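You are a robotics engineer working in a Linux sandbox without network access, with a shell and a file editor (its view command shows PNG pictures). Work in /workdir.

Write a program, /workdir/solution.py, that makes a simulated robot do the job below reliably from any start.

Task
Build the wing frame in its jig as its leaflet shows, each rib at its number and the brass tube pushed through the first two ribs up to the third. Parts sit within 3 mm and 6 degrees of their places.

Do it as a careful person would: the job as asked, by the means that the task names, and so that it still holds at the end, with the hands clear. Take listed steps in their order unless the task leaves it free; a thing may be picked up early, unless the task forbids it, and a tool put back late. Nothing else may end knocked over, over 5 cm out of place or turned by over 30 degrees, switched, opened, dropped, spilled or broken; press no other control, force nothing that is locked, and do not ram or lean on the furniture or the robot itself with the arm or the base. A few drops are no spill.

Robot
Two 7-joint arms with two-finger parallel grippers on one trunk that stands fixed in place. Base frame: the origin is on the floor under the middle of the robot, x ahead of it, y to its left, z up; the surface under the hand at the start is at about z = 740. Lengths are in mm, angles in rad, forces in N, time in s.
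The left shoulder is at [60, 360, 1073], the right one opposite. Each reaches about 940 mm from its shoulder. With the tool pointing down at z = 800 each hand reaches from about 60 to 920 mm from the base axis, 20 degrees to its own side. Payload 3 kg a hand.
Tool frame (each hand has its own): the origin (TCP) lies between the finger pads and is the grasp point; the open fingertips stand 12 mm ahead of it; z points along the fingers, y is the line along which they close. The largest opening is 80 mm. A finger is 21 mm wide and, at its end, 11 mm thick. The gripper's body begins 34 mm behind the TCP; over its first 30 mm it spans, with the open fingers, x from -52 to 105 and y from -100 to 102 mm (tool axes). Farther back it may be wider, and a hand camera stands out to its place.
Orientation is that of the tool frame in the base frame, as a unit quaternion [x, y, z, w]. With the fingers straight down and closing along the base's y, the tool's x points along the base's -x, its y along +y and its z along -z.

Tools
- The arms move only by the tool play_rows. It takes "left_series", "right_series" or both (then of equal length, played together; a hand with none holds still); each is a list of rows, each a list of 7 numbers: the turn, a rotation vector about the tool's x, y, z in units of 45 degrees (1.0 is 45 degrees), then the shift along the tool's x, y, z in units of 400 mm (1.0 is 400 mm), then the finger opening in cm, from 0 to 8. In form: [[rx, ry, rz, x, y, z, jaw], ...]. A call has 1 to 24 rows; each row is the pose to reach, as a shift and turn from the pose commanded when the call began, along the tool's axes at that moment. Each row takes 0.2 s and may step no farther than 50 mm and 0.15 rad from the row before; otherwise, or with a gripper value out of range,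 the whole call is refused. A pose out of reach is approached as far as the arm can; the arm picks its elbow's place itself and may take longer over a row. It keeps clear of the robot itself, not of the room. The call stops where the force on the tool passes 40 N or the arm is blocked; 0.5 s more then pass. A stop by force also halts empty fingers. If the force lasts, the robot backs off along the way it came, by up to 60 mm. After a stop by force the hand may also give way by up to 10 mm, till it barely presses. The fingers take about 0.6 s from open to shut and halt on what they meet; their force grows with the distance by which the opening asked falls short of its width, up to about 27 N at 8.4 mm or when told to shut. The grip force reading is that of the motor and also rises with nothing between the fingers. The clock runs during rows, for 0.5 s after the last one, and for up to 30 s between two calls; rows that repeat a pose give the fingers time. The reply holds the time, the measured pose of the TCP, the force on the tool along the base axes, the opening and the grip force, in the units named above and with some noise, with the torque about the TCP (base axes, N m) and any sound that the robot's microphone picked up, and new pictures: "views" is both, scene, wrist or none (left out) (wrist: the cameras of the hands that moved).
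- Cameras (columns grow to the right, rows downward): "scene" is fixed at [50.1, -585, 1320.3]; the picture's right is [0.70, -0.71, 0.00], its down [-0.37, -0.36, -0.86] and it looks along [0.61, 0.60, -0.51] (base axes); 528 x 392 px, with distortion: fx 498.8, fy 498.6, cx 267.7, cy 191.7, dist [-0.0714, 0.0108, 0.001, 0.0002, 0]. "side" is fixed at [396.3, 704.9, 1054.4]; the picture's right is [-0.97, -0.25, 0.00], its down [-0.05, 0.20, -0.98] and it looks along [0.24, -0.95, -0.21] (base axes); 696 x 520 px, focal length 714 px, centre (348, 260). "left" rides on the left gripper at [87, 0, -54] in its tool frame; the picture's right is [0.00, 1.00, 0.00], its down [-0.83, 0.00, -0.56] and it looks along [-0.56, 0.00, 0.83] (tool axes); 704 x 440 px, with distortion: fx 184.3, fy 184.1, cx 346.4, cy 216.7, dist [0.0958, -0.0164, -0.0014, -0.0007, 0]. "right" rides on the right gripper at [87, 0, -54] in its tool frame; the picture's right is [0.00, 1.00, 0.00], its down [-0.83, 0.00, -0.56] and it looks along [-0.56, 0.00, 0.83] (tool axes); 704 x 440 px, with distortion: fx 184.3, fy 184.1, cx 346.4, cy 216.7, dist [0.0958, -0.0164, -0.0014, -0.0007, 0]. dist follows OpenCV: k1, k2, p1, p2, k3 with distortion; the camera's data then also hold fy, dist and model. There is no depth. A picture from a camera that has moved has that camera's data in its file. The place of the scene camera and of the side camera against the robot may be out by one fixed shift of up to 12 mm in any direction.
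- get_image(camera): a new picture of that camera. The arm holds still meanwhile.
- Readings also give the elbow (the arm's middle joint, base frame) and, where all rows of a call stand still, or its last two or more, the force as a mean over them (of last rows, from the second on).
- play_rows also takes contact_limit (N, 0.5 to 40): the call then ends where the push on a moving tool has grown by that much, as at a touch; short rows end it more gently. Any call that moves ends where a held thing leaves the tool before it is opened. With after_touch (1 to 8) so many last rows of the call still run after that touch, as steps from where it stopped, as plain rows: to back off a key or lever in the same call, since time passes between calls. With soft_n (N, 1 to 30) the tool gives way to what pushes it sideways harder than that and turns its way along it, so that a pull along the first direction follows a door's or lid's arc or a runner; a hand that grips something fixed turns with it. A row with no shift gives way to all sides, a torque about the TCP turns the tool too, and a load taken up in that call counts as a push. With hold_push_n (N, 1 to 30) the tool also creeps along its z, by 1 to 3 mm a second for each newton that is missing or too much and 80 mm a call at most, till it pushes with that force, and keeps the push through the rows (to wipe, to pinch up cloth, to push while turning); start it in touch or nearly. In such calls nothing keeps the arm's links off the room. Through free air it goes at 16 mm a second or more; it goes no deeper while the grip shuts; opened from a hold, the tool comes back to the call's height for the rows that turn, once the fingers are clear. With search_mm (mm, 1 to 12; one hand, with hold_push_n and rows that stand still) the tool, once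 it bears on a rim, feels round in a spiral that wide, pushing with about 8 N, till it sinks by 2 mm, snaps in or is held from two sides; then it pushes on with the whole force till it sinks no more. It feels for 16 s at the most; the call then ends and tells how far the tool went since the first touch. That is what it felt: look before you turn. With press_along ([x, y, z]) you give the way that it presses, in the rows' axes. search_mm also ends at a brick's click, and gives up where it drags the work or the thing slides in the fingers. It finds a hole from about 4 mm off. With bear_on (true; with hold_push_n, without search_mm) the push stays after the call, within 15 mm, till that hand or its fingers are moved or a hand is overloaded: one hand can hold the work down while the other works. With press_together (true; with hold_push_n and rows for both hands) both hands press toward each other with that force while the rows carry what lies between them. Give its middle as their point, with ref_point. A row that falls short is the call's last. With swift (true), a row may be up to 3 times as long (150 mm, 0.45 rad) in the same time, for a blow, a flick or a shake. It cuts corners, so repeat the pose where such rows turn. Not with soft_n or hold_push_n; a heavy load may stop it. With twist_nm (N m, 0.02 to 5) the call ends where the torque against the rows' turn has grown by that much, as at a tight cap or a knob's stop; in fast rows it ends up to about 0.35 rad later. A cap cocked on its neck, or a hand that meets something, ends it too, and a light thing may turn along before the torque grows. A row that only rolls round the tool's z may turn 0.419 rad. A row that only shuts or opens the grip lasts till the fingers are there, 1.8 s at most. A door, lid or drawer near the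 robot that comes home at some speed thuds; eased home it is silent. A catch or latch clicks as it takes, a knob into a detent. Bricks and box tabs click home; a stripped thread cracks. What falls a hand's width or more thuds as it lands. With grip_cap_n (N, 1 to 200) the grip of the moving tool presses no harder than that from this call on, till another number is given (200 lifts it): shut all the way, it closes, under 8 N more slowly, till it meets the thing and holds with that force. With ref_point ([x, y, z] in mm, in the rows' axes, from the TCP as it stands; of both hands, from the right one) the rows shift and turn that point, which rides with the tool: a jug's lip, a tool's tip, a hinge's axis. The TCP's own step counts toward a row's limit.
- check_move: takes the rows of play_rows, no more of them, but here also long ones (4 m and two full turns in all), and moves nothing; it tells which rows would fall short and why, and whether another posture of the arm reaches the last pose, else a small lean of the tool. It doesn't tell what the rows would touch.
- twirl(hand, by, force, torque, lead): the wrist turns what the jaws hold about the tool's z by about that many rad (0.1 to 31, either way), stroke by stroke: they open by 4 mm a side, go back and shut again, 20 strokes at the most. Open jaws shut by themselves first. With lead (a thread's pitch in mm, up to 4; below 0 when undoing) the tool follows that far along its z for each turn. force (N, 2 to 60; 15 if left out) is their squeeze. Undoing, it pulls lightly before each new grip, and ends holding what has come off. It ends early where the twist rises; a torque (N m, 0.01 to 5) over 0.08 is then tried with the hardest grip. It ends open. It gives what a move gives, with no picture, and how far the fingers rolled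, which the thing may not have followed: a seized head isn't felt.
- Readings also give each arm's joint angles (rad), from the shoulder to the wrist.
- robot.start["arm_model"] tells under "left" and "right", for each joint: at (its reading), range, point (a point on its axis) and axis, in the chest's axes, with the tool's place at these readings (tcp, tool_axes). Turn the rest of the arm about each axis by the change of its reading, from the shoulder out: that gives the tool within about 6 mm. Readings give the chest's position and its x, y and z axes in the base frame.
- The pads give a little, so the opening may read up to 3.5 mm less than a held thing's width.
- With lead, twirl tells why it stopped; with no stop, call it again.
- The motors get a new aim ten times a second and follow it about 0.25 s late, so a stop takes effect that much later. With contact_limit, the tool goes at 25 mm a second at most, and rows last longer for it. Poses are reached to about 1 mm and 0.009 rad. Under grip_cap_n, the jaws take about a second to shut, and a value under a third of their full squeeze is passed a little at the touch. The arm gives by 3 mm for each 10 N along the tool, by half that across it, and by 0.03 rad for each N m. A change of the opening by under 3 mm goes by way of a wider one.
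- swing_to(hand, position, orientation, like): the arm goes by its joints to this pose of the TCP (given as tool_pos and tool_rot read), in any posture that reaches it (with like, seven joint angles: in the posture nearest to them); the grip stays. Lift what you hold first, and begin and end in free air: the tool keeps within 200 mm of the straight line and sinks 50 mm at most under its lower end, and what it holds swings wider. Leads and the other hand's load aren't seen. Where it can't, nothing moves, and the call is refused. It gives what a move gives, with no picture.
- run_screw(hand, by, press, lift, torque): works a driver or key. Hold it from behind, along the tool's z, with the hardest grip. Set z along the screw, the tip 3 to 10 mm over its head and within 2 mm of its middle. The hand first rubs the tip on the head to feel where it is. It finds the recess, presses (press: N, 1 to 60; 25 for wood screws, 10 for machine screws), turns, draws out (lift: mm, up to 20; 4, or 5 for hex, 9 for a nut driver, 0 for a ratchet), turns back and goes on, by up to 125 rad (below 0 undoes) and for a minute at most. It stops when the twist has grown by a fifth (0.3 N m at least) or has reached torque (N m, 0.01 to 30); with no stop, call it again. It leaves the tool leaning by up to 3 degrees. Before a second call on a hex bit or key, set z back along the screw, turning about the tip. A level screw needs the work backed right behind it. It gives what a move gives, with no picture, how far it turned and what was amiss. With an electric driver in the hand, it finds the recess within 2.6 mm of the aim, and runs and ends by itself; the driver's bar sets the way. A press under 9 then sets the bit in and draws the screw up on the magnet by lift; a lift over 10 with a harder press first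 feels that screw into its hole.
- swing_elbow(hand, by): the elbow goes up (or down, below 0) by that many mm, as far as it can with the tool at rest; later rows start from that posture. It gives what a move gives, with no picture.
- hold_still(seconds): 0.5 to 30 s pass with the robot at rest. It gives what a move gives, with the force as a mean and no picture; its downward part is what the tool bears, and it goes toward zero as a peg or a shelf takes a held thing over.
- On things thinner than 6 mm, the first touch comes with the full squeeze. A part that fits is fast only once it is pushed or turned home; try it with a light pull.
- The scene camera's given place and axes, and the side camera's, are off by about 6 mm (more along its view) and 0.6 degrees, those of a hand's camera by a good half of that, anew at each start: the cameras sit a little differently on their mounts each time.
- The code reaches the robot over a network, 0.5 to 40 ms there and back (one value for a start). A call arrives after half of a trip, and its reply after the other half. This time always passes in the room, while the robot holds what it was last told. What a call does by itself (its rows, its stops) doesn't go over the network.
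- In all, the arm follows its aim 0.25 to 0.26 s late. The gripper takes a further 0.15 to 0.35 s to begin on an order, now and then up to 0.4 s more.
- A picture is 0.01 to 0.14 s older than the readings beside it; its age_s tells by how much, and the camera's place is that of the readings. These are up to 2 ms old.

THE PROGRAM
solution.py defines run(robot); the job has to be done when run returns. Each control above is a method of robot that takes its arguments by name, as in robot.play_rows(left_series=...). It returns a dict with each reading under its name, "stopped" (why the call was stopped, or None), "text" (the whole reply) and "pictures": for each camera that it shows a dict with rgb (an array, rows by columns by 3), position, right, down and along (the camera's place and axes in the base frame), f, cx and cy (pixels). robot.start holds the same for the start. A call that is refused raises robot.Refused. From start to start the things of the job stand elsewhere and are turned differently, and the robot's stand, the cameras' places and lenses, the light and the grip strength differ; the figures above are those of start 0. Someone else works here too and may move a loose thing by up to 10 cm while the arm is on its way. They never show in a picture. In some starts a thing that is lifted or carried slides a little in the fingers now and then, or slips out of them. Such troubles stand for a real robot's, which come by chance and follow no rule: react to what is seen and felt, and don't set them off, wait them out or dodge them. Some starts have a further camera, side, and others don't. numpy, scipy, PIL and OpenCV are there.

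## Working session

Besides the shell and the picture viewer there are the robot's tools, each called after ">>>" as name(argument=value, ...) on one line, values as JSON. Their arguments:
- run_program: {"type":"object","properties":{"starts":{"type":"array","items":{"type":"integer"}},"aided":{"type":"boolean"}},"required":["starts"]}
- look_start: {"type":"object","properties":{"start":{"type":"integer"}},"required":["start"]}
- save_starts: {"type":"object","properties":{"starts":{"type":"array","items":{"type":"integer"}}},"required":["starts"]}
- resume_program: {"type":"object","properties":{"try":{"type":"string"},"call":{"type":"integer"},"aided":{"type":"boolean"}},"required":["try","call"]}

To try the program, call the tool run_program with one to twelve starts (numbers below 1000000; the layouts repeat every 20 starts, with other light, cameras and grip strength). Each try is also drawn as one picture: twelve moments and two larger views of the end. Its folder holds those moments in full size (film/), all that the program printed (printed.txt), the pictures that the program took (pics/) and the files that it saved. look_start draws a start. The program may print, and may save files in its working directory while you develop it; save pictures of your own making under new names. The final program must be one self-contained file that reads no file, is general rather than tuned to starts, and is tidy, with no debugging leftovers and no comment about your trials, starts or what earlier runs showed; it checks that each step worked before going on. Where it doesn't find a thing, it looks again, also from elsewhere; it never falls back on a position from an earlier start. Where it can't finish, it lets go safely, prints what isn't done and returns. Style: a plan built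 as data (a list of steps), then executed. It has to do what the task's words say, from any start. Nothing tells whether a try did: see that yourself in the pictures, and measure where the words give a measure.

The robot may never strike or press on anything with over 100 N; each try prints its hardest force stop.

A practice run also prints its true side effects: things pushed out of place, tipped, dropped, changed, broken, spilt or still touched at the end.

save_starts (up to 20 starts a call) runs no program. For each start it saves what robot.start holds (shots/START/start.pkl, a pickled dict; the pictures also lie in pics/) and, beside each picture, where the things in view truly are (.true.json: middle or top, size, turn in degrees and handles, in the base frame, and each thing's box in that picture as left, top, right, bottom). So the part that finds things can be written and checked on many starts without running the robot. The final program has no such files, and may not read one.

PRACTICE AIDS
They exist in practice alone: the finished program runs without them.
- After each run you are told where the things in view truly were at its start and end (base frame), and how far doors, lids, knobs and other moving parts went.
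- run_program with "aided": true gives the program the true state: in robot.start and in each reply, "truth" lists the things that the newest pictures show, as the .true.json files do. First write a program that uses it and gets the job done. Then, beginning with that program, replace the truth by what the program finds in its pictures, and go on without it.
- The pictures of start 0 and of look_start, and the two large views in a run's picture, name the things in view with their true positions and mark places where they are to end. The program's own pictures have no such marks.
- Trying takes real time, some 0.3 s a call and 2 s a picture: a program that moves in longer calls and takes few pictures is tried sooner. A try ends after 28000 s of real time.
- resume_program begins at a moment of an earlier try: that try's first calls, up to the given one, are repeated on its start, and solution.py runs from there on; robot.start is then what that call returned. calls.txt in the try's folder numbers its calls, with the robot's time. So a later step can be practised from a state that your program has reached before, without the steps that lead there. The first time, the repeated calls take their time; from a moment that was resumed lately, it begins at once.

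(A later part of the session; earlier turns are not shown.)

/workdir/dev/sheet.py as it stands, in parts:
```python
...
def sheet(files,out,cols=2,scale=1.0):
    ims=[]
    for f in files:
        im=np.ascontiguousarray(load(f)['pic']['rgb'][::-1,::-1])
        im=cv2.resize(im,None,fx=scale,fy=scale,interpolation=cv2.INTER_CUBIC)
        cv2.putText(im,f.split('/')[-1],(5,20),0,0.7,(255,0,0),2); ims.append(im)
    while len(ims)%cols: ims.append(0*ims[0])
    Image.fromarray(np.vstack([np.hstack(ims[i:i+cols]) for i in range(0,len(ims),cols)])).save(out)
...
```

```bash
cd /workdir; cat src/e_bench*; cat src/a_geo*
```

```text
# ---------------------------------------------------------------- the bench

RACK_PLACES = {"trailing edge": 48, "leading edge": 21, "lower spar": -2, "upper spar": -25}
JIG_VIEWS = (((-20, 0, 165), 0, -20), ((-120, 0, 95), 0, 20), ((-70, -50, 120), 40, 0),
             ((-20, -100, 110), 80, 10), ((-20, 100, 110), -80, 10))


def overlooks(place):
    """Poses from which a hand's camera sees the place, the nearest first."""
    return [camera_pose(place + (-back, aside, up), yaw, lean)
            for back, up, lean in ((30, 170, -15), (90, 150, 0), (150, 150, 10))
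            for aside, yaw in ((70, -20), (-70, 20), (0, 0))]


class Bench:
    """The two hands, and what is known of the things before them."""

    def __init__(self, robot):
        self.things = kit()
        self.jig, self.holder, self.rack, self.leaflet = (
            self.things[name] for name in ("jig", "rib holder", "stick holder", "leaflet"))
        self.hands = [Hand(robot, "right"), Hand(robot, "left")]
        self.built = []
        self.tried = []
        self.mat = None
        self.calibrated = False
        self.shifts = itertools.cycle((0, 35, -25, 70))

    def known(self, *but):
        return [thing for thing in self.things.values() if thing.pose is not None and thing not in but]

    def other(self, hand):
        return self.hands[hand is self.hands[0]]

    def home(self, part):
        return self.jig.pose @ part.home

    def has_tried(self, tool):
        """Whether fingers have set to work at about this pose before."""
        steps = [untwist(inverse(tool) @ earlier) for earlier in self.tried]
        return any(np.linalg.norm(step[:3]) < 5 and np.linalg.norm(step[3:]) < 0.05 for step in steps)

    # ---- room to move

    def fits(self, shape, place, margin, *but):
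        """Whether the shape, put there, keeps this far from the table and the things."""
        if apply(place, shape.corners)[:, 2].min() < TABLE + min(margin, 0.8):
            return False
        return all(distance(shape, place, thing.bulk, thing.pose, margin) >= margin for thing in self.known(*but))

    def is_free(self, hand, tool, opening, margin=6.0):
        """Whether the hand, with what it holds, can stand at this pose in free air."""
        gripper, other = gripper_shape(round(opening)), self.other(hand)
        return (hand.spare_reach(tool) > -3 and self.fits(gripper, tool, margin, hand.load)
                and (not other.load or distance(gripper, tool, gripper_shape(round(other.gap)), other.tool, 8) >= 8)
                and (not hand.load or self.fits(hand.load.shape, tool @ hand.hold, margin, hand.load)))

    def park(self, hand):
        if np.abs(hand.aim - hand.rest).max() > 20:
            self.travel(hand, hand.rest, alone=False)
            note("parked", hand.joints)
            hand.unwind()

    def travel(self, hand, goal, jaw=None, alone=True):
        """Takes the hand to the goal by a clear way; to be alone, it waits for the other one, if empty, to make room."""
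        if alone and not self.other(hand).load:
            self.park(self.other(hand))
        opening = hand.gap if jaw is None else max(jaw, hand.gap)
        near = np.linalg.norm((goal - hand.aim)[:3, 3]) < 150
        for height, back in ((0, 0), (835, 0), (890, 0), (950, 0), (950, 70), (1000, 150))[1 - near:]:
            ups = [moved(tool, (0, 0, max(0, height - tool[2, 3]))) for tool in (hand.aim, goal)]
            over = [moved(tool, (-back, 0, 0)) for tool in ups]
            if all(self.is_free(hand, tool, opening, 4.0) for tool in hand.path(*over, 20, ease=False)):
                if height:
                    hand.go(ups[0], over[0])
                return hand.go(over[1], ups[1], goal, jaw=jaw)
        raise Setback(f"no clear way for the {hand.side} hand")

    # ---- looking

    def look_from(self, hand, tools, enough=99):
        """Pictures from those of the poses that the hand can take."""
        views = []
        for tool in tools:
            if len(views) < enough and not hand.load and hand.spare_reach(tool) > 0 and self.is_free(hand, tool, WIDE):
                with contextlib.suppress(OutOfReach):
                    self.travel(hand, tool, WIDE)
                views.append(hand.look())
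        return views

    def place(self, thing, where):
        """Sets a thing's pose; the parts that are built move with the jig."""
        thing.pose = where
        for part in self.built if thing is self.jig else ():
            part.pose = self.home(part)

    def fit(self, views, thing, spread=LYING, reaches=(6, 3, 2), calibrate=False):
        """Refines a thing's pose; gives the share of its edges that the pictures confirm."""
        note("fit?", thing.name, thing.pose)
        share = fit(views, thing, spread, self.known(thing), reaches, calibrate) if views else 0.0
        self.place(thing, thing.pose)
        note("fit", thing.name, len(views), share, thing.pose)
        return share

    def spot(self, views, thing, places, span, turns, level=0.0, mix=(1, 0, 0), cell=1.5):
        """Searches round each of the places for the thing's footprint, and moves the thing to the best."""
        taken = [apply(other.pose, other.shape.corners) for other in self.known(thing)
                 if other.kind != "fixture" and thing.kind != "fixture"]
        found = []
        for place in places:
            lying = moved(place, -place[:3, 3])
            score, best = search(views, apply(pose(z=-heading(place)) @ lying, thing.bulk.corners), mix,
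                                 place[:3, 3] + (0, 0, level), span, heading(place) + np.asarray(turns), cell, taken)
            found.append((score, moved(best, (0, 0, -level)) @ pose(z=-heading(place)) @ lying))
        score, best = max(found, key=lambda item: item[0])
        self.place(thing, best)
        note("spot", thing.name, score, thing.pose)
        return score

    def best_fit(self, views, thing, starts, spread=LYING, reaches=(8, 4, 2), favoured=None, leeway=2000):
        """Fits the thing from each of the poses and keeps the best.

        A fit that is turned from the favoured pose counts for less; by leeway degrees it would count for nothing.
        """
        results = []
        for start in starts:
            self.place(thing, start)
            share = self.fit(views, thing, spread, reaches)
            results.append((share - (0 if favoured is None else angle_between(favoured, thing.pose) / leeway), share, thing.pose))
        _, share, best = max(results, key=lambda item: item[0])
        self.place(thing, best)
        return share

    def fit_loose(self, views, part, starts):
        """Fits a loose part. The tube may have slipped lengthwise, and may lie aslant unless it is down on the table."""
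        if part.kind == "tube":
            starts = [start @ pose((along, 0, 0)) for start in starts for along in (0, -6, 6)]
        share = self.best_fit(views, part, starts, part.slack, (6, 3, 2))
        if part.kind == "tube" and part.pose[2, 3] < TABLE + 6.5:
            share = self.best_fit(views, part, [pose((*part.pose[:2, 3], TABLE + 4), z=heading(part.pose))], LYING, (4, 2))
        return share

    def survey(self):
        """Looks over the whole bench, each time from other places, and finds every thing anew."""
        shift = next(self.shifts)
        views = []
        for hand in self.hands:
            views += self.look_from(hand, [camera_pose((680 - shift, y * hand.sign + shift, 1000), -90 * hand.sign, -22)
                                           for y in (285, 165, 45)])
        for thing in self.things.values():
            thing.forget()
        if not self.calibrated:
            self.find_fixtures(views, 0.0)
            self.calibrate(views)
        self.find_fixtures(views, 0.4)
        self.mat = np.maximum(find_mat(views), (0, self.jig.pose[1, 3] - 240, 0))
        loose = [part for part in self.things.values() if part.kind != "fixture" and part not in self.built]
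        self.find_ribs(views, [part for part in loose if part.kind == "rib"])
        for part in loose:
            self.find_part(views, part)
        for fixture in (self.rack, self.holder):
            self.fit(views, fixture, STANDING)
        for part in loose:
            if part.pose is None:
                self.hunt(views, part)

    def find_fixtures(self, views, least_share):
        score = self.spot(views, self.jig, [pose((650, -50, TABLE + BOARD))], (200, 300), range(-90, 90, 2), 0, (0, 0.5, 1), 3)
        if self.best_fit(views, self.jig, self.jig.both_ways(), STANDING, (10, 6, 3)) < least_share or score < 0.25:
            raise Setback("the jig was not found")
        behind = pose(apply(self.jig.pose, (180, 0, -BOARD)))
        self.spot(views, self.rack, [behind], 120, range(-30, 31, 2), 4, (0.5, 1, 0), 2)
        self.fit(views, self.rack, STANDING)
        self.spot(views, self.holder, [pose((620, 150, TABLE))], (170, 230), range(-90, 90, 2), 5, (0.5, 1, 0), 2)
        self.fit(views, self.holder, STANDING)
        foot = box((0, 12), (-210, 210), (0, 1))
        self.leaflet.pose = search(views, foot, (0.3, 0, 1), apply(self.rack.pose, (80, 90, 0)), (100, 130), range(-15, 16), 2)[1]
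        self.fit(views, self.leaflet, STANDING, (12, 8, 4, 2))

    def calibrate(self, overview):
        """Finds how each hand's camera sits on its mount, from pictures of the jig."""
        for hand in self.hands[::-1]:
            middle = self.jig.pose @ pose((0, 20 + 80 * hand.sign, 0))
            overview = overview + self.look_from(hand, [middle @ camera_pose(*view) for view in JIG_VIEWS])
        for hand, spread in zip(self.hands, (STANDING, (0.003,) * 6)):
            views = [view for view in overview if view.hand is hand]
            if self.fit(views, self.jig, spread, (10, 6, 3, 2), calibrate=True) < 0.7:
                raise Setback("the pictures of the jig do not agree")
            note("mount", hand.side, hand.mount_error)
        self.calibrated = True

    def find_ribs(self, views, ribs):
        """Tells by their lengths which rib stands in which slot of the holder."""
        if not ribs:
            return
        views = views + self.look_from(self.hands[1], [
            self.holder.pose @ camera_pose((x, 10, 170), 0, -15) for x in (-70, 0, 60)])
        self.fit(views, self.holder, STANDING)
        choices = []
        for turn in (0, 180):
            slots = [self.holder.pose @ pose(z=turn) @ pose((x, -15.5, 12), z=90) for x in SLOTS]
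            scores = np.array([[search(views, rib.shape.corners, (1, 0, 0), slot[:3, 3] + (0, 0, 4), 3, [heading(slot)])[0]
                                for slot in slots] for rib in ribs])
            pairs = linear_sum_assignment(scores, maximize=True)
            note("ribs", turn, pairs[1], scores[pairs])
            choices.append((scores[pairs].sum(), [slots[k] for k in pairs[1]]))
        for rib, slot in zip(ribs, max(choices, key=lambda choice: choice[0])[1]):
            rib.pose = slot

    def find_part(self, views, part):
        """Looks for a part where it is kept and where it was last; its pose stays unknown if it is at neither."""
        if part.tumbled:
            part.pose = None
            return
        if part.kind == "strip":
            place = self.rack.pose @ pose((RACK_PLACES[part.name], 0, 18), z=90)
            self.spot(views, part, [place], (8, 15), np.arange(-3, 3.1, 0.5), 3)
        elif part.kind == "rib":
            self.spot(views, part, [part.pose], 3, [0], 4)
        elif part.kind == "block":
            self.spot(views, part, [pose((700, 50, z)) for z in (TABLE, TABLE + BOARD)], (220, 330), range(0, 360, 4), 4)
        else:
            places = [self.rack.pose @ pose((-48, 0, z), z=90) for z in (4, 13, 22)]
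            self.spot(views, part, places, (70, 120), range(-90, 90, 3))
        starts = part.both_ways() if part.kind == "block" else [part.pose]
        if part.last_pose is not None:
            starts.append(part.last_pose)
        share = self.fit_loose(views, part, starts)
        note("found", part.name, share, part.pose)
        if share < 0.6:
            part.pose = None

    def look_round(self, place):
        """Close pictures of a place from several sides."""
        hand = max(self.hands, key=lambda hand: hand.spare_reach(camera_pose(place)))
        ring = [camera_pose((place[0] + x, place[1] + y, 905), yaw, lean) for x, y, yaw, lean in (
            (-80, 0, 0, -5), (-15, -80, 30, -15), (0, 0, 0, -20), (-15, 80, -30, -15), (70, 0, -90 * hand.sign, -20))]
        return self.look_from(hand, ring + overlooks(place), 5)

    def sightings(self, views, part, centre, span, dismissed):
        """The poses, one for each way up and each height, in which the part best matches wood that nothing explains."""
        outlines = [apply(thing.pose, thing.shape.points) for thing in self.known(part, self.jig, self.holder, self.rack)]
        outlines += [apply(self.jig.pose, rim.points) for rim in jig_rims()] + dismissed
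        views = [view.masked(self.mat, outlines) for view in views]
        found = []
        for roll, level in itertools.product((0,) if part.kind == "tube" else (0, 90, 180, 270), range(4, 60, 12)):
            lying = pose(x=roll) @ pose(-part.shape.middle)
            score, place = search(views, apply(lying, part.shape.corners), (1, 0, 0), (*centre[:2], TABLE + level), span,
                                  range(0, 360, 2 if part.kind == "strip" else 4), 2.0)
            found.append((score, place @ lying))
        found.sort(key=lambda item: -item[0])
        note("sightings", [item[0] for item in found[:4]], found[0][1])
        return [place for _, place in found]

    def hunt(self, views, part):
        """Looks for a part that has strayed. It may lie any way up, on the mat or across other things."""
        centre = self.jig.middle if part.last_pose is None else apply(part.last_pose, part.shape.middle)
        part.tumbled, dismissed = True, []
        views = views + self.look_round(centre)
        for span in (120, 300, 300):
            rough = self.sightings(views, part, centre, span, dismissed)[0]
            middle = apply(rough, part.shape.middle)
            near = self.look_round(middle) if np.hypot(*(middle - centre)[:2]) > 30 else []
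            starts = [] if part.last_pose is None else [part.last_pose]
            for part.pose in self.sightings(near + views, part, middle, 40, dismissed)[:8]:
                starts += part.both_ways()
            dump(self, part, views, near, rough)
            share = self.best_fit(near + views, part, starts, part.slack, (10, 6, 3, 2), part.last_pose)
            note("hunted", part.name, share, part.middle, part.pose)
            if share > 0.6:
                return
            part.pose = None
            dismissed.append(apply(rough, part.shape.points))
"""Builds the model wing frame in its jig, following the leaflet.

Every thing on the bench is modelled as convex pieces. The hand cameras find
the things by fitting those models to the edges in their pictures; the same
models give the clearances for each grip. Lengths are in mm, and angles in
degrees unless they are part of a rotation vector.
"""
import contextlib
import copy
import functools
import itertools
from dataclasses import dataclass, replace

import cv2
import numpy as np
from scipy.ndimage import gaussian_filter1d, map_coordinates
from scipy.optimize import linear_sum_assignment
from scipy.spatial import ConvexHull
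from scipy.spatial.transform import Rotation


class Setback(Exception):
    """A step did not work out; it can be tried again after a new look."""


class OutOfReach(Setback):
    """An arm did not get all the way to its goal."""


# ---------------------------------------------------------------- geometry

def pose(shift=(0, 0, 0), **turns):
    """A 4 x 4 pose: the shift, then the named turns (x=, y=, z=) in order."""
    result = np.eye(4)
    for axis, angle in turns.items():
        result[:3, :3] = result[:3, :3] @ cv2.Rodrigues(np.radians(angle) * np.eye(3)["xyz".index(axis)])[0]
    result[:3, 3] = shift
    return result


def twist(six):
    """The pose of a shift and a rotation vector."""
    result = pose(six[:3])
    result[:3, :3] = Rotation.from_rotvec(six[3:]).as_matrix()
    return result


def untwist(frame):
    return np.r_[frame[:3, 3], Rotation.from_matrix(frame[:3, :3]).as_rotvec()]


def inverse(frame):
    result = np.eye(4)
    result[:3, :3] = frame[:3, :3].T
    result[:3, 3] = -frame[:3, :3].T @ frame[:3, 3]
    return result


def apply(frame, points):
    return np.asarray(points, float) @ frame[:3, :3].T + frame[:3, 3]


def moved(frame, shift):
    """The pose shifted along the base axes."""
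    return pose(shift) @ frame


def between(first, second, share):
    """The pose that lies this share of the way from the first to the second."""
    return first @ twist(untwist(inverse(first) @ second) * share)


def angle_between(first, second):
    return np.degrees(np.arccos(np.clip((np.sum(first[:3, :3] * second[:3, :3]) - 1) / 2, -1, 1)))


def heading(frame):
    return np.degrees(np.arctan2(frame[1, 0], frame[0, 0]))


def unit(vectors):
    return vectors / np.maximum(np.linalg.norm(vectors, axis=-1, keepdims=True), 1e-9)


def box(xs, ys, zs):
    return np.array(list(itertools.product(xs, ys, zs)), float)


def prism(outline, ys):
    """An outline in x and z, drawn out along y."""
    return np.array([(x, y, z) for y in ys for x, z in outline], float)


def circle(radius, sides=16):
    angles = np.arange(sides) * 2 * np.pi / sides
    return radius * np.c_[np.cos(angles), np.sin(angles)]


class Shape:
    """Convex pieces, with points sampled along their edges."""

    def __init__(self, pieces, spacing=2.5):
        faces, samples = [], []
        for corners in pieces:
            planes = []
            for plane in ConvexHull(corners).equations:
                if not any(np.allclose(plane, known, atol=1e-5) for known in planes):
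                    planes.append(plane)
            planes = np.array(planes)
            faces.append(planes)
            touching = np.abs(corners @ planes[:, :3].T + planes[:, 3]) < 1e-3
            for a, b in itertools.combinations(range(len(corners)), 2):
                shared = np.flatnonzero(touching[a] & touching[b])
                if len(shared) == 2:
                    edge = corners[b] - corners[a]
                    length = np.linalg.norm(edge)
                    count = int(np.clip(length / spacing, min(3, np.ceil(length / 1.5)), 60))
                    samples += [np.vstack([corners[a] + edge * (i + 0.5) / count, edge / length,
                                           planes[shared, :3]]) for i in range(count)]
        samples = np.array(samples)
        self.points, self.tangents, self.normals = samples[:, 0], samples[:, 1], samples[:, 2:]
        self.planes = np.tile([0.0, 0, 0, -1], (len(faces), max(map(len, faces)), 1))
        for row, planes in zip(self.planes, faces):
            row[:len(planes)] = planes
        self.corners = np.vstack(pieces)
        self.low, self.high = self.corners.min(0), self.corners.max(0)
        self.middle = (self.low + self.high) / 2
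        self.ends = np.array([(self.low[0], 0, 0), (self.high[0], 0, 0)])
        self.centres = np.array([(p.min(0) + p.max(0)) / 2 for p in pieces])
        self.radii = np.array([np.linalg.norm(np.ptp(p, axis=0)) / 2 for p in pieces])

    def hit(self, origin, rays):
        """How far each ray goes before it meets the shape (inf if it misses)."""
        towards = self.centres - origin
        aside = np.sum(towards ** 2, 1) - (rays @ towards.T) ** 2
        ray, piece = np.nonzero(aside < self.radii ** 2)
        planes = self.planes[piece]
        rate = np.einsum("ijk,ik->ij", planes[..., :3], rays[ray]) + 1e-12
        crossing = -(planes[..., :3] @ origin + planes[..., 3]) / rate
        enter = np.where(rate < 0, crossing, -np.inf).max(1)
        leave = np.where(rate > 0, crossing, np.inf).min(1)
        met = (enter < leave) & (enter > 0)
        distance = np.full(len(rays), np.inf)
        np.minimum.at(distance, ray[met], enter[met])
        return distance

    def clearance(self, points, limit):
        """About how far the nearest of the points is outside the shape, up to the limit."""
        points = points[np.all((points > self.low - limit) & (points < self.high + limit), axis=1)]
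        apart = np.linalg.norm(points[:, None] - self.centres, axis=2) - self.radii
        point, piece = np.nonzero(apart < limit)
        planes = self.planes[piece]
        heights = np.einsum("ijk,ik->ij", planes[..., :3], points[point]) + planes[..., 3]
        heights[~planes[..., :3].any(2)] = -np.inf
        return heights.max(1).min(initial=limit)


def distance(first, first_pose, second, second_pose, limit):
    """About how far two shapes are apart, up to the limit; below 0 they overlap."""
    into = inverse(second_pose) @ first_pose
    corners = apply(into, first.corners)
    if np.any(corners.min(0) > second.high + limit) or np.any(corners.max(0) < second.low - limit):
        return limit
    return min(second.clearance(apply(into, first.points), limit),
               first.clearance(apply(inverse(into), second.points), limit))
```

```bash
cd /workdir; ls runs/041_start74 | head -30; ls runs/041_start74/pics | awk -F_ '{print $1"_"$2}' | grep png | sed -n '225,300p' | tr '\n' ' '; cat dev/log.sh; cat dev/sh.py; grep -n -B2 -A40 'STEP lay the upper spar 0' runs/041_start74/printed.txt | cut -c1-200 | head -10; sed -n 1355,1420p runs/041_start74/printed.txt | cut -c1-220
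```

```text
calls.txt
film
film.png
log.txt
pics
printed.txt
solution.py
state_154.pkl
state_172.pkl
state_204.pkl
state_234.pkl
state_314.pkl
state_341.pkl
state_415.pkl
state_441.pkl
state_462.pkl
state_504.pkl
state_51.pkl
state_532.pkl
state_550.pkl
state_578.pkl
state_602.pkl
state_634.pkl
state_658.pkl
state_686.pkl
state_711.pkl
state_732.pkl
state_747.pkl
state_777.pkl
state_815.pkl
# usage: log.sh run [pattern to drop]
cut -c1-${W:-170} /workdir/runs/$1*/log.txt | grep -v -E "^ *[0-9]+ #[0-9]+ (${2:-spot|fit|face})"
import sys,glob
from off import *
run=sys.argv[1]; ims=[]; sc=float(os.environ.get('SC',1)); crop=eval(os.environ.get('CROP','None'))
for n in sys.argv[3:]:
    f=glob.glob(f'{run}/pics/{int(n):03d}_*.png')[0]; im=np.array(Image.open(f).convert('RGB'))
    if crop: im=im[crop[1]:crop[3],crop[0]:crop[2]]
    im=cv2.resize((255*(im/255.)**0.8).astype(np.uint8),None,fx=sc,fy=sc,interpolation=cv2.INTER_CUBIC); cv2.putText(im,n,(5,20),0,.7,(255,255,0),2); ims.append(im)
grid(ims,int(sys.argv[2]))
```

```bash
cd /workdir; ls runs/041_start74/pics | grep png | sed -n '1,400p' | tr '\n' ' ' | cut -c1-200; echo; grep -n -E "^ *(84[0-9]|8[5-9][0-9]|90[0-9])[ .:]" runs/041_start74/calls.txt | cut -c1-200; W=220 sh dev/log.sh 041_start74 'face|STATE|ribs|spot|parked' | awk '/#848/{f=1} /#905/{f=0} f' | head -90
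```

```text
000_left.png 000_right.png 000_scene.png 000_side.png 006_right.png 008_right.png 010_right.png 018_left.png 020_left.png 022_left.png 028_left.png 031_left.png 033_left.png 037_left.png 043_right.png

840:840 1245.9 s play_rows
841:841 1249.8 s play_rows
842:842 1250.5 s play_rows
843:843 1251.2 s play_rows
844:844 1253.1 s play_rows
845:845 1255.6 s play_rows
846:846 1257.3 s play_rows
847:847 1260.6 s play_rows
848:848 1260.7 s get_image
849:849 1262.7 s play_rows
850:850 1263.4 s play_rows
851:851 1264.1 s play_rows
852:852 1264.8 s play_rows
853:853 1265.5 s play_rows
854:854 1266.2 s play_rows
855:855 1266.9 s play_rows
856:856 1267.6 s play_rows
857:857 1268.3 s play_rows
858:858 1269.0 s play_rows
859:859 1269.7 s play_rows
860:860 1271.0 s play_rows
861:861 1272.3 s play_rows
862:862 1273.6 s play_rows
863:863 1274.9 s play_rows
864:864 1275.8 s play_rows
865:865 1277.1 s play_rows
866:866 1278.4 s play_rows
867:867 1279.7 s play_rows
868:868 1281.2 s play_rows
869:869 1282.5 s play_rows
870:870 1283.8 s play_rows
871:871 1285.1 s play_rows
872:872 1286.4 s play_rows
873:873 1287.7 s play_rows
874:874 1289.5 s play_rows
875:875 1292.0 s play_rows
876:876 1293.9 s play_rows
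877:877 1293.9 s get_image
878:878 1296.2 s play_rows
879:879 1296.2 s get_image
880:880 1298.5 s play_rows
881:881 1298.5 s get_image
882:882 1299.2 s play_rows
883:883 1302.6 s play_rows
884:884 1302.6 s get_image
885:885 1303.8 s play_rows
886:886 1309.1 s play_rows
887:887 1310.4 s play_rows
888:888 1311.1 s play_rows
889:889 1316.5 s play_rows
890:890 1316.5 s get_image
891:891 1318.8 s play_rows
892:892 1318.8 s get_image
893:893 1321.1 s play_rows
894:894 1321.1 s get_image
895:895 1321.9 s play_rows
896:896 1327.2 s play_rows
897:897 1327.9 s play_rows
898:898 1328.6 s play_rows
899:899 1333.9 s play_rows
900:900 1333.9 s get_image
901:901 1336.2 s play_rows
902:902 1336.2 s get_image
903:903 1338.5 s play_rows
904:904 1338.5 s get_image
905:905 1345.7 s play_rows
906:906 1351.0 s play_rows
907:907 1351.7 s play_rows
908:908 1356.2 s play_rows
909:909 1356.2 s get_image
1350 #848 T-held upper spar (-0.86 -0.26 -0.22) (-90.00 2.00)
1350 #848 fit jig 1 0.90 [637.89 -120.22 754.47 | 0.06 0.17 -0.07]
1350 #848 HOLD upper spar 0.82 -0.28 6.80
1362 #860 press (0.20 0.60 -5.40) (0.31 -0.28 0.90)
1365 #861 press (0.10 0.70 -7.70) (0.35 -0.24 2.71)
1368 #862 press (0.10 0.40 -9.40) (-0.35 -0.25 2.38)
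1370 #863 press (0.30 0.40 -9.50) (-0.69 -0.38 3.94)
1370 #863 poke 0 0 11 [-0.14 0.72 1.58 | -0.23 -0.15 0.56] (-0.25 0.70 3.95)
1376 #865 press (-0.30 -3.80 0.10) (0.40 -0.06 -0.10)
1378 #866 press (-0.40 -4.80 0.50) (0.25 1.95 0.79)
1381 #867 press (-0.40 -4.80 0.50) (0.36 2.72 1.06)
1381 #867 slid True [-148.01 0.38 1.45 | -0.24 -1.66 0.56] (2.72 -0.35 1.06)
1384 #868 levelled [-1.17 1.04 2.94 | -0.16 -0.28 0.57] (0.80 1.01 3.30)
1387 #869 press (0.30 0.40 -0.90) (0.01 1.83 3.51)
1390 #870 press (0.20 0.50 -1.40) (-0.48 0.85 3.64)
1394 #871 press (0.30 0.40 -1.70) (-1.03 0.51 4.47)
1396 #872 press (0.00 0.50 -1.70) (0.64 0.40 4.04)
1399 #873 press (-0.10 0.50 -1.70) (0.43 -0.04 4.29)
1399 #873 pressed [-0.66 0.77 1.37 | -0.38 -0.36 0.37] (-0.03 -0.42 4.29)
1406 #877 T-moved upper spar (605.00 -101.00 819.00 -90.00 2.00) (605.00 -104.00 788.00 -90.00 23.00)
1417 #884 fit jig 4 0.91 [637.89 -120.09 754.37 | 0.01 0.15 -0.01]
1417 #884 fit upper spar 4 0.92 [603.89 -104.26 785.27 | 0.00 -1.73 89.74]
1417 #884 PLACED upper spar 0.92 [-0.97 0.59 4.31 | -0.15 -1.73 -0.24] (1.04 1.21 8.74)
1417 #884 SETBACK the upper spar is not in its place 
1454 #904 fit jig 6 0.86 [637.97 -119.87 754.20 | -0.00 0.00 0.02]
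1455 #904 fit jig 6 0.10 [639.04 -114.78 754.20 | -0.00 0.00 179.46]
1455 #904 fit stick holder 6 0.64 [820.63 -122.32 740.00 | 0.00 -0.00 -0.58]
1456 #904 fit rib holder 6 0.85 [641.53 190.08 740.00 | -0.00 0.00 19.65]
1457 #904 fit leaflet 6 0.73 [886.24 -28.65 740.00 | -0.00 -0.00 -0.34]
1457 #904 fit upper spar 6 0.00 [797.13 -135.57 758.00 | -0.00 -0.00 89.92]
1457 #904 fit upper spar 6 0.94 [604.37 -104.78 785.29 | 0.00 -1.74 89.66]
1457 #904 found upper spar 0.94 [604.37 -104.78 785.29 | 0.00 -1.74 89.66]
1458 #904 fit tube 6 0.95 [772.52 -122.08 762.74 | -0.01 -1.51 90.21]
1458 #904 fit tube 6 0.95 [772.62 -122.20 762.55 | -0.01 -1.48 90.19]
1458 #904 fit tube 6 0.94 [772.43 -121.94 762.89 | -0.01 -1.65 90.27]
1458 #904 fit tube 6 0.95 [772.53 -122.08 762.73 | -0.00 -1.49 90.20]
1458 #904 fit tube 6 0.95 [772.63 -122.20 762.53 | -0.00 -1.46 90.18]
1459 #904 fit tube 6 0.94 [772.44 -121.96 762.87 | -0.01 -1.62 90.25]
1459 #904 found tube 0.95 [772.52 -122.08 762.74 | -0.01 -1.51 90.21]
1459 #904 fit stick holder 6 0.67 [820.40 -122.10 740.00 | 0.00 -0.00 -0.52]
1459 #904 fit rib holder 6 0.85 [641.53 190.08 740.00 | -0.00 0.00 19.65]
1459 #904 STEP lay the upper spar 1
1459 #904 route upper spar 3.33 R x-56 z9.5 l0 r0 o20 c3 None
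1482 #918 fit upper spar 5 0.97 [603.92 -104.18 784.82 | 0.00 -1.74 89.77]
1482 #918 SETBACK there is no room to grip the upper spar 
1513 #935 fit jig 5 0.85 [638.01 -119.88 754.20 | -0.00 0.00 0.03]
1514 #935 fit jig 5 0.12 [639.27 -115.40 754.20 | -0.00 0.00 179.11]
1514 #935 fit stick holder 5 0.75 [820.27 -122.49 740.00 | 0.00 -0.00 -0.50]
1515 #935 fit rib holder 5 0.92 [641.46 190.15 740.00 | -0.00 0.00 19.69]
1516 #935 fit leaflet 5 0.66 [887.13 -29.36 740.00 | -0.00 -0.00 -0.12]
1516 #935 fit upper spar 5 0.00 [793.77 -111.77 758.00 | -0.00 -0.00 89.50]
1516 #935 fit upper spar 5 0.89 [604.07 -104.55 784.83 | 0.00 -1.74 89.65]
1516 #935 found upper spar 0.89 [604.07 -104.55 784.83 | 0.00 -1.74 89.65]
1516 #935 fit tube 5 0.94 [773.23 -121.81 761.31 | 0.00 0.24 89.31]
1517 #935 fit tube 5 0.92 [772.79 -122.29 762.80 | -0.01 1.51 88.95]
1517 #935 fit tube 5 0.94 [773.23 -121.73 761.30 | 0.00 0.40 89.27]
1517 #935 fit tube 5 0.95 [773.22 -121.82 761.33 | 0.00 0.21 89.32]
1517 #935 fit tube 5 0.93 [772.97 -122.07 762.22 | -0.00 0.96 89.11]
1517 #935 fit tube 5 0.94 [773.22 -121.74 761.32 | 0.00 0.35 89.28]
1517 #935 found tube 0.95 [773.22 -121.82 761.33 | 0.00 0.21 89.32]
1517 #935 fit stick holder 5 0.75 [820.28 -122.49 740.00 | 0.00 -0.00 -0.51]
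1517 #935 fit rib holder 5 0.92 [641.46 190.15 740.00 | -0.00 0.00 19.69]
1517 #935 STEP lay the upper spar 2
1518 #935 SETBACK there is no room to grip the upper spar 
1553 #954 fit jig 6 0.91 [637.87 -119.85 754.20 | -0.00 0.00 -0.03]
1554 #954 fit jig 6 0.11 [638.64 -116.49 754.20 | -0.00 0.00 179.73]
1555 #954 fit stick holder 6 0.69 [820.38 -122.32 740.00 | -0.00 -0.00 -0.55]
1555 #954 fit rib holder 6 0.85 [641.68 189.83 740.00 | -0.00 -0.00 19.71]
1556 #954 fit leaflet 6 0.66 [885.67 -28.97 740.00 | -0.00 -0.00 -0.42]
1556 #954 fit upper spar 6 0.00 [801.38 -134.08 758.00 | -0.00 0.00 90.95]
1557 #954 fit upper spar 6 0.94 [603.96 -104.44 784.85 | 0.00 -1.74 89.68]
1557 #954 found upper spar 0.94 [603.96 -104.44 784.85 | 0.00 -1.74 89.68]
1557 #954 fit tube 6 0.91 [772.55 -122.17 762.13 | -0.02 -1.61 90.52]
1557 #954 fit tube 6 0.94 [773.21 -122.27 761.13 | -0.04 -2.67 91.19]
1557 #954 fit tube 6 0.91 [772.49 -122.11 762.22 | -0.02 -1.68 90.56]
1557 #954 fit tube 6 0.91 [772.60 -122.19 762.05 | -0.01 -1.60 90.51]
1557 #954 fit tube 6 0.93 [773.70 -122.31 760.43 | -0.06 -3.32 91.65]
1558 #954 fit tube 6 0.82 [774.95 -121.75 758.67 | -0.00 0.99 88.68]
1558 #954 found tube 0.94 [773.21 -122.27 761.13 | -0.04 -2.67 91.19]
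1558 #954 fit stick holder 6 0.70 [820.25 -122.31 740.00 | -0.00 -0.00 -0.49]
1558 #954 fit rib holder 6 0.85 [641.68 189.83 740.00 | -0.00 -0.00 19.71]
1558 #954 STEP lay the upper spar 3
1558 #954 SETBACK there is no room to grip the upper spar 
1591 #972 fit jig 6 0.85 [637.96 -119.78 754.20 | -0.00 -0.00 0.01]
1592 #972 fit jig 6 0.12 [638.60 -114.74 754.20 | 0.00 0.00 178.80]
1592 #972 fit stick holder 6 0.77 [820.46 -122.55 740.00 | 0.00 -0.00 -0.45]
1593 #972 fit rib holder 6 0.89 [641.34 190.03 740.00 | -0.00 0.00 19.71]
1594 #972 fit leaflet 6 0.73 [886.94 -29.21 740.00 | 0.00 -0.00 -0.12]
1594 #972 fit upper spar 6 0.00 [802.96 -132.85 758.00 | -0.00 -0.00 88.55]
1594 #972 fit upper spar 6 0.92 [604.12 -103.70 784.75 | 0.00 -1.74 89.69]
```

```bash
cd /workdir; ls runs/041_start74/pics | grep png | awk -F_ '$1>800' | tr '\n' ' '; grep -n -E '"(call|n)"' runs/041_start74/pics/8*_right.json | head -3; cat runs/041_start74/pics/$(ls runs/041_start74/pics | grep json | awk -F_ '$1>800' | head -1) | head -c 600; grep -c get_image runs/041_start74/calls.txt; awk '$1<=877 && /get_image/' runs/041_start74/calls.txt | wc -l;  W=220 sh dev/log.sh 041_start74 'face|STATE|ribs|spot|parked|fit' | grep -E 'PLACED|poke|pressed|guard|SETBACK'
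```

```text
1005_left.png 1007_left.png 1009_left.png 1015_right.png 1017_right.png 1019_right.png 1024_left.png 1026_left.png 1028_left.png 1033_right.png 1035_right.png 1037_right.png 1039_right.png 1042_right.png 1048_right.png 1051_right.png 1053_right.png 1059_left.png 1061_left.png 1063_left.png 805_right.png 807_right.png 809_right.png 811_right.png 848_right.png 865_right.png 867_right.png 869_right.png 871_right.png 873_right.png 875_right.png 878_right.png 882_right.png 901_right.png 930_right.png 932_right.png 935_right.png 938_right.png 944_right.png 946_right.png 948_right.png 954_left.png 956_left.png 958_left.png 963_right.png 965_right.png 967_right.png 969_right.png 972_right.png 979_right.png 981_right.png 983_right.png 988_left.png 990_left.png 995_right.png 997_right.png 999_right.png {"position": [610.6, 355.8, 1000.0], "right": [1.0, -0.0009, -0.0025], "down": [-0.0003, -0.9771, 0.2127], "along": [-0.0027, -0.2127, -0.9771], "f": 184.3, "cx": 346.4, "cy": 216.7, "fy": 184.1, "dist": [0.0958, -0.0164, -0.0014, -0.0007, 0], "model": "radial", "age_s": 0.035}177
135
 429 #166 poke 0 0 16 [0.47 0.30 -0.19 | -0.10 -0.05 0.08] (0.36 0.74 4.22)
 436 #172 PLACED tip block 0.97 [0.44 0.48 0.02 | 0.16 0.19 0.32] (0.44 0.77 0.19)
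 484 #216 poke 0 0 8 [0.34 -0.76 -0.42 | -0.09 -0.20 -0.22] (-0.07 0.65 4.47)
 493 #223 pressed [-1.02 -0.50 -0.48 | -0.00 -0.28 -0.07] (0.96 0.10 4.49)
 506 #234 PLACED lower spar 0.98 [-0.93 0.49 0.99 | -0.49 -0.18 0.05] (0.94 0.62 1.46)
 606 #323 poke 0 0 9 [0.03 -0.14 1.54 | 0.10 -0.41 0.02] (0.15 -0.47 4.49)
 616 #330 pressed [-2.04 -0.72 1.73 | 0.24 -0.35 -0.14] (0.76 0.89 4.66)
 631 #341 PLACED leading edge 0.98 [-1.79 0.41 0.30 | 1.23 -0.12 -0.01] (1.79 0.43 0.61)
 729 #423 poke 0 0 9 [0.10 -0.26 -0.92 | -0.09 -0.06 0.18] (0.33 -0.38 4.25)
 739 #430 pressed [-2.82 -0.62 -0.84 | -0.12 -0.31 0.01] (1.35 0.17 3.82)
 754 #441 PLACED trailing edge 0.98 [-1.11 0.15 0.42 | 0.23 -0.10 -0.01] (1.11 0.19 0.67)
 806 #479 guard [-0.25 -0.41 0.09 | 0.06 -0.07 0.15] (-0.10 0.20 -0.20)
 829 #496 poke 0 0 23 [0.29 0.04 0.31 | -0.32 -0.31 -0.07] (-1.20 0.92 4.49)
 843 #504 PLACED rib 1 0.94 [-0.77 0.09 0.38 | -0.06 0.21 0.01] (0.77 0.10 0.51)
 900 #544 poke 0 0 14 [0.19 0.31 -0.15 | -0.14 -0.10 0.04] (-0.33 0.21 4.10)
 910 #550 PLACED rib 2 0.93 [-0.09 0.31 0.28 | -0.30 0.20 0.03] (0.10 0.36 0.40)
 973 #596 poke 0 0 14 [0.18 -0.19 -1.03 | -0.28 -0.35 0.10] (-0.02 -0.15 3.03)
 981 #602 PLACED rib 3 0.94 [-0.07 -0.33 0.11 | -0.30 0.08 0.00] (0.07 0.33 0.16)
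1040 #652 poke 0 0 14 [-0.03 -0.07 0.02 | 0.09 0.09 0.38] (0.10 -0.21 3.74)
1049 #658 PLACED rib 4 0.91 [0.35 -0.01 0.39 | -0.19 0.19 0.38] (0.35 0.51 0.49)
1124 #705 poke 0 0 14 [0.05 -0.10 0.32 | 0.08 0.07 0.21] (0.18 0.27 4.55)
1134 #711 PLACED rib 5 0.92 [-0.58 -0.21 0.21 | -0.37 0.19 0.41] (0.58 0.41 0.30)
1190 #741 poke 0 0 14 [0.49 -0.22 -0.08 | 0.19 0.18 0.19] (-0.69 0.04 4.96)
1201 #747 PLACED rib 6 0.93 [0.77 -0.11 0.61 | -0.39 0.30 0.57] (0.78 0.55 0.75)
1273 #795 guard [0.43 -0.27 -0.25 | 0.31 0.14 -0.09] (0.80 -0.10 -0.20)
1290 #807 poke 0 0 14 [0.28 -0.07 0.50 | 0.09 0.16 -0.01] (-0.25 0.33 3.91)
1304 #815 PLACED rib 7 0.91 [0.39 -0.47 0.11 | -0.29 0.40 -0.18] (0.39 0.66 0.31)
1370 #863 poke 0 0 11 [-0.14 0.72 1.58 | -0.23 -0.15 0.56] (-0.25 0.70 3.95)
1399 #873 pressed [-0.66 0.77 1.37 | -0.38 -0.36 0.37] (-0.03 -0.42 4.29)
1417 #884 PLACED upper spar 0.92 [-0.97 0.59 4.31 | -0.15 -1.73 -0.24] (1.04 1.21 8.74)
1417 #884 SETBACK the upper spar is not in its place 
1482 #918 SETBACK there is no room to grip the upper spar 
1518 #935 SETBACK there is no room to grip the upper spar 
1558 #954 SETBACK there is no room to grip the upper spar 
1618 #986 SETBACK there is no room to grip the upper spar 
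1653 #1006 SETBACK there is no room to grip the upper spar 
```

```bash
cd /workdir; SC=1.1 python dev/sh.py runs/041_start74 2 848 865 867 869 871 873 875 878; python - <<E
from PIL import Image
print(Image.open('/workdir/pics/sheet.png').size)
E
```

```text
(1552, 1944)
```

View /workdir/pics/sheet.png

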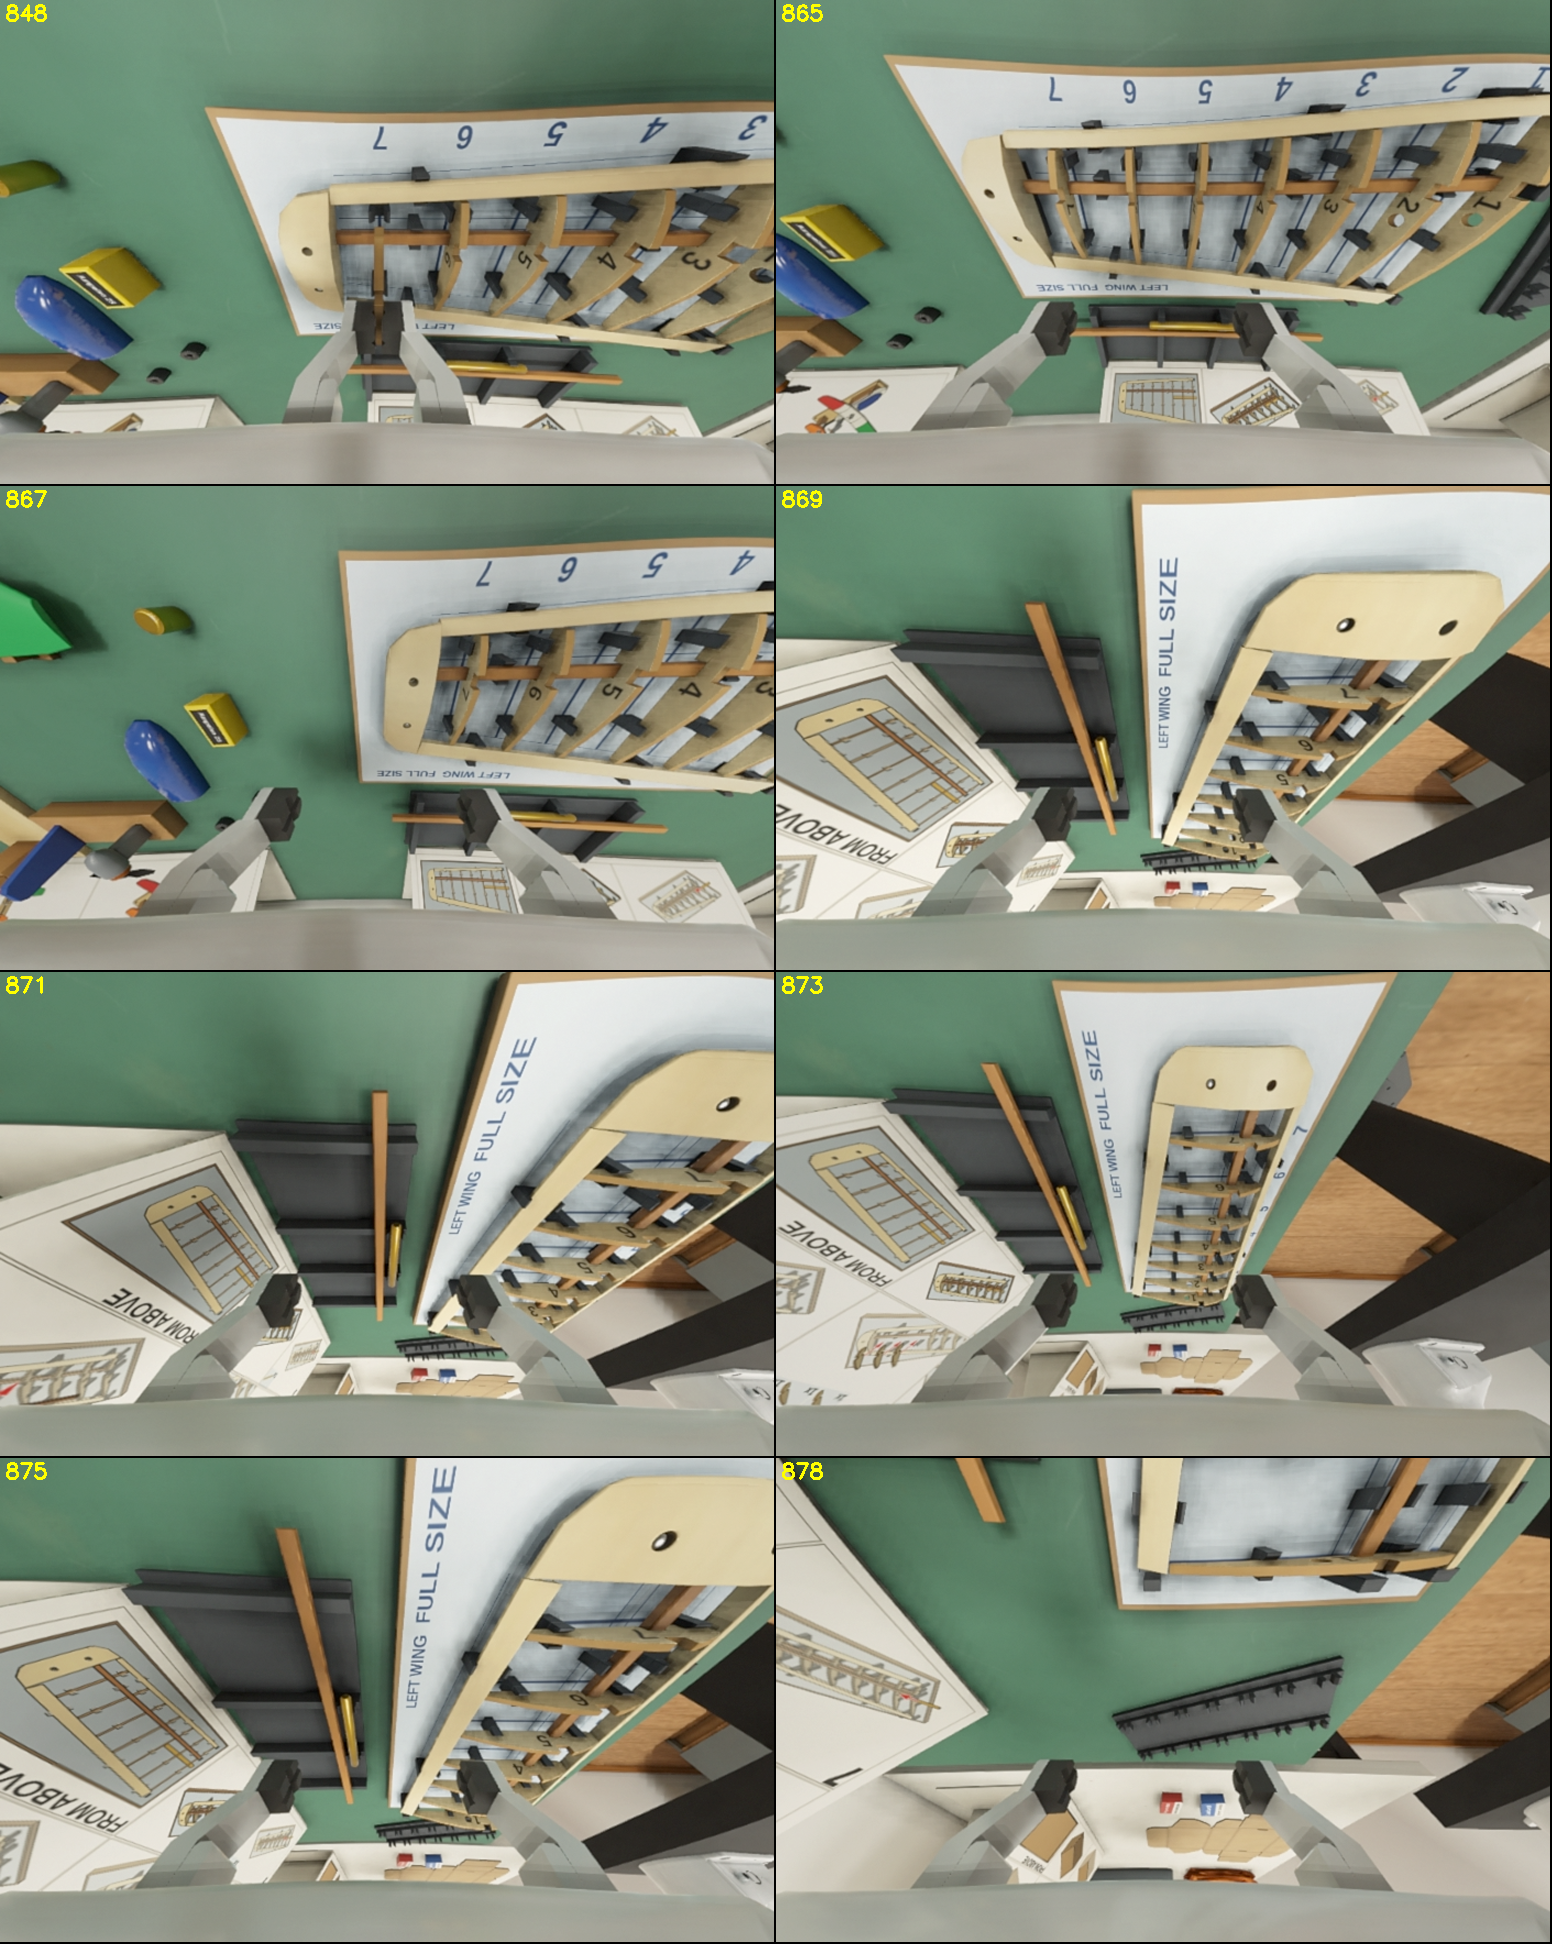

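```bash
cd /workdir; SC=1.25 python dev/sh.py runs/041_start74 2 901 930 932 935 938 972
```

```text
(no output)
```

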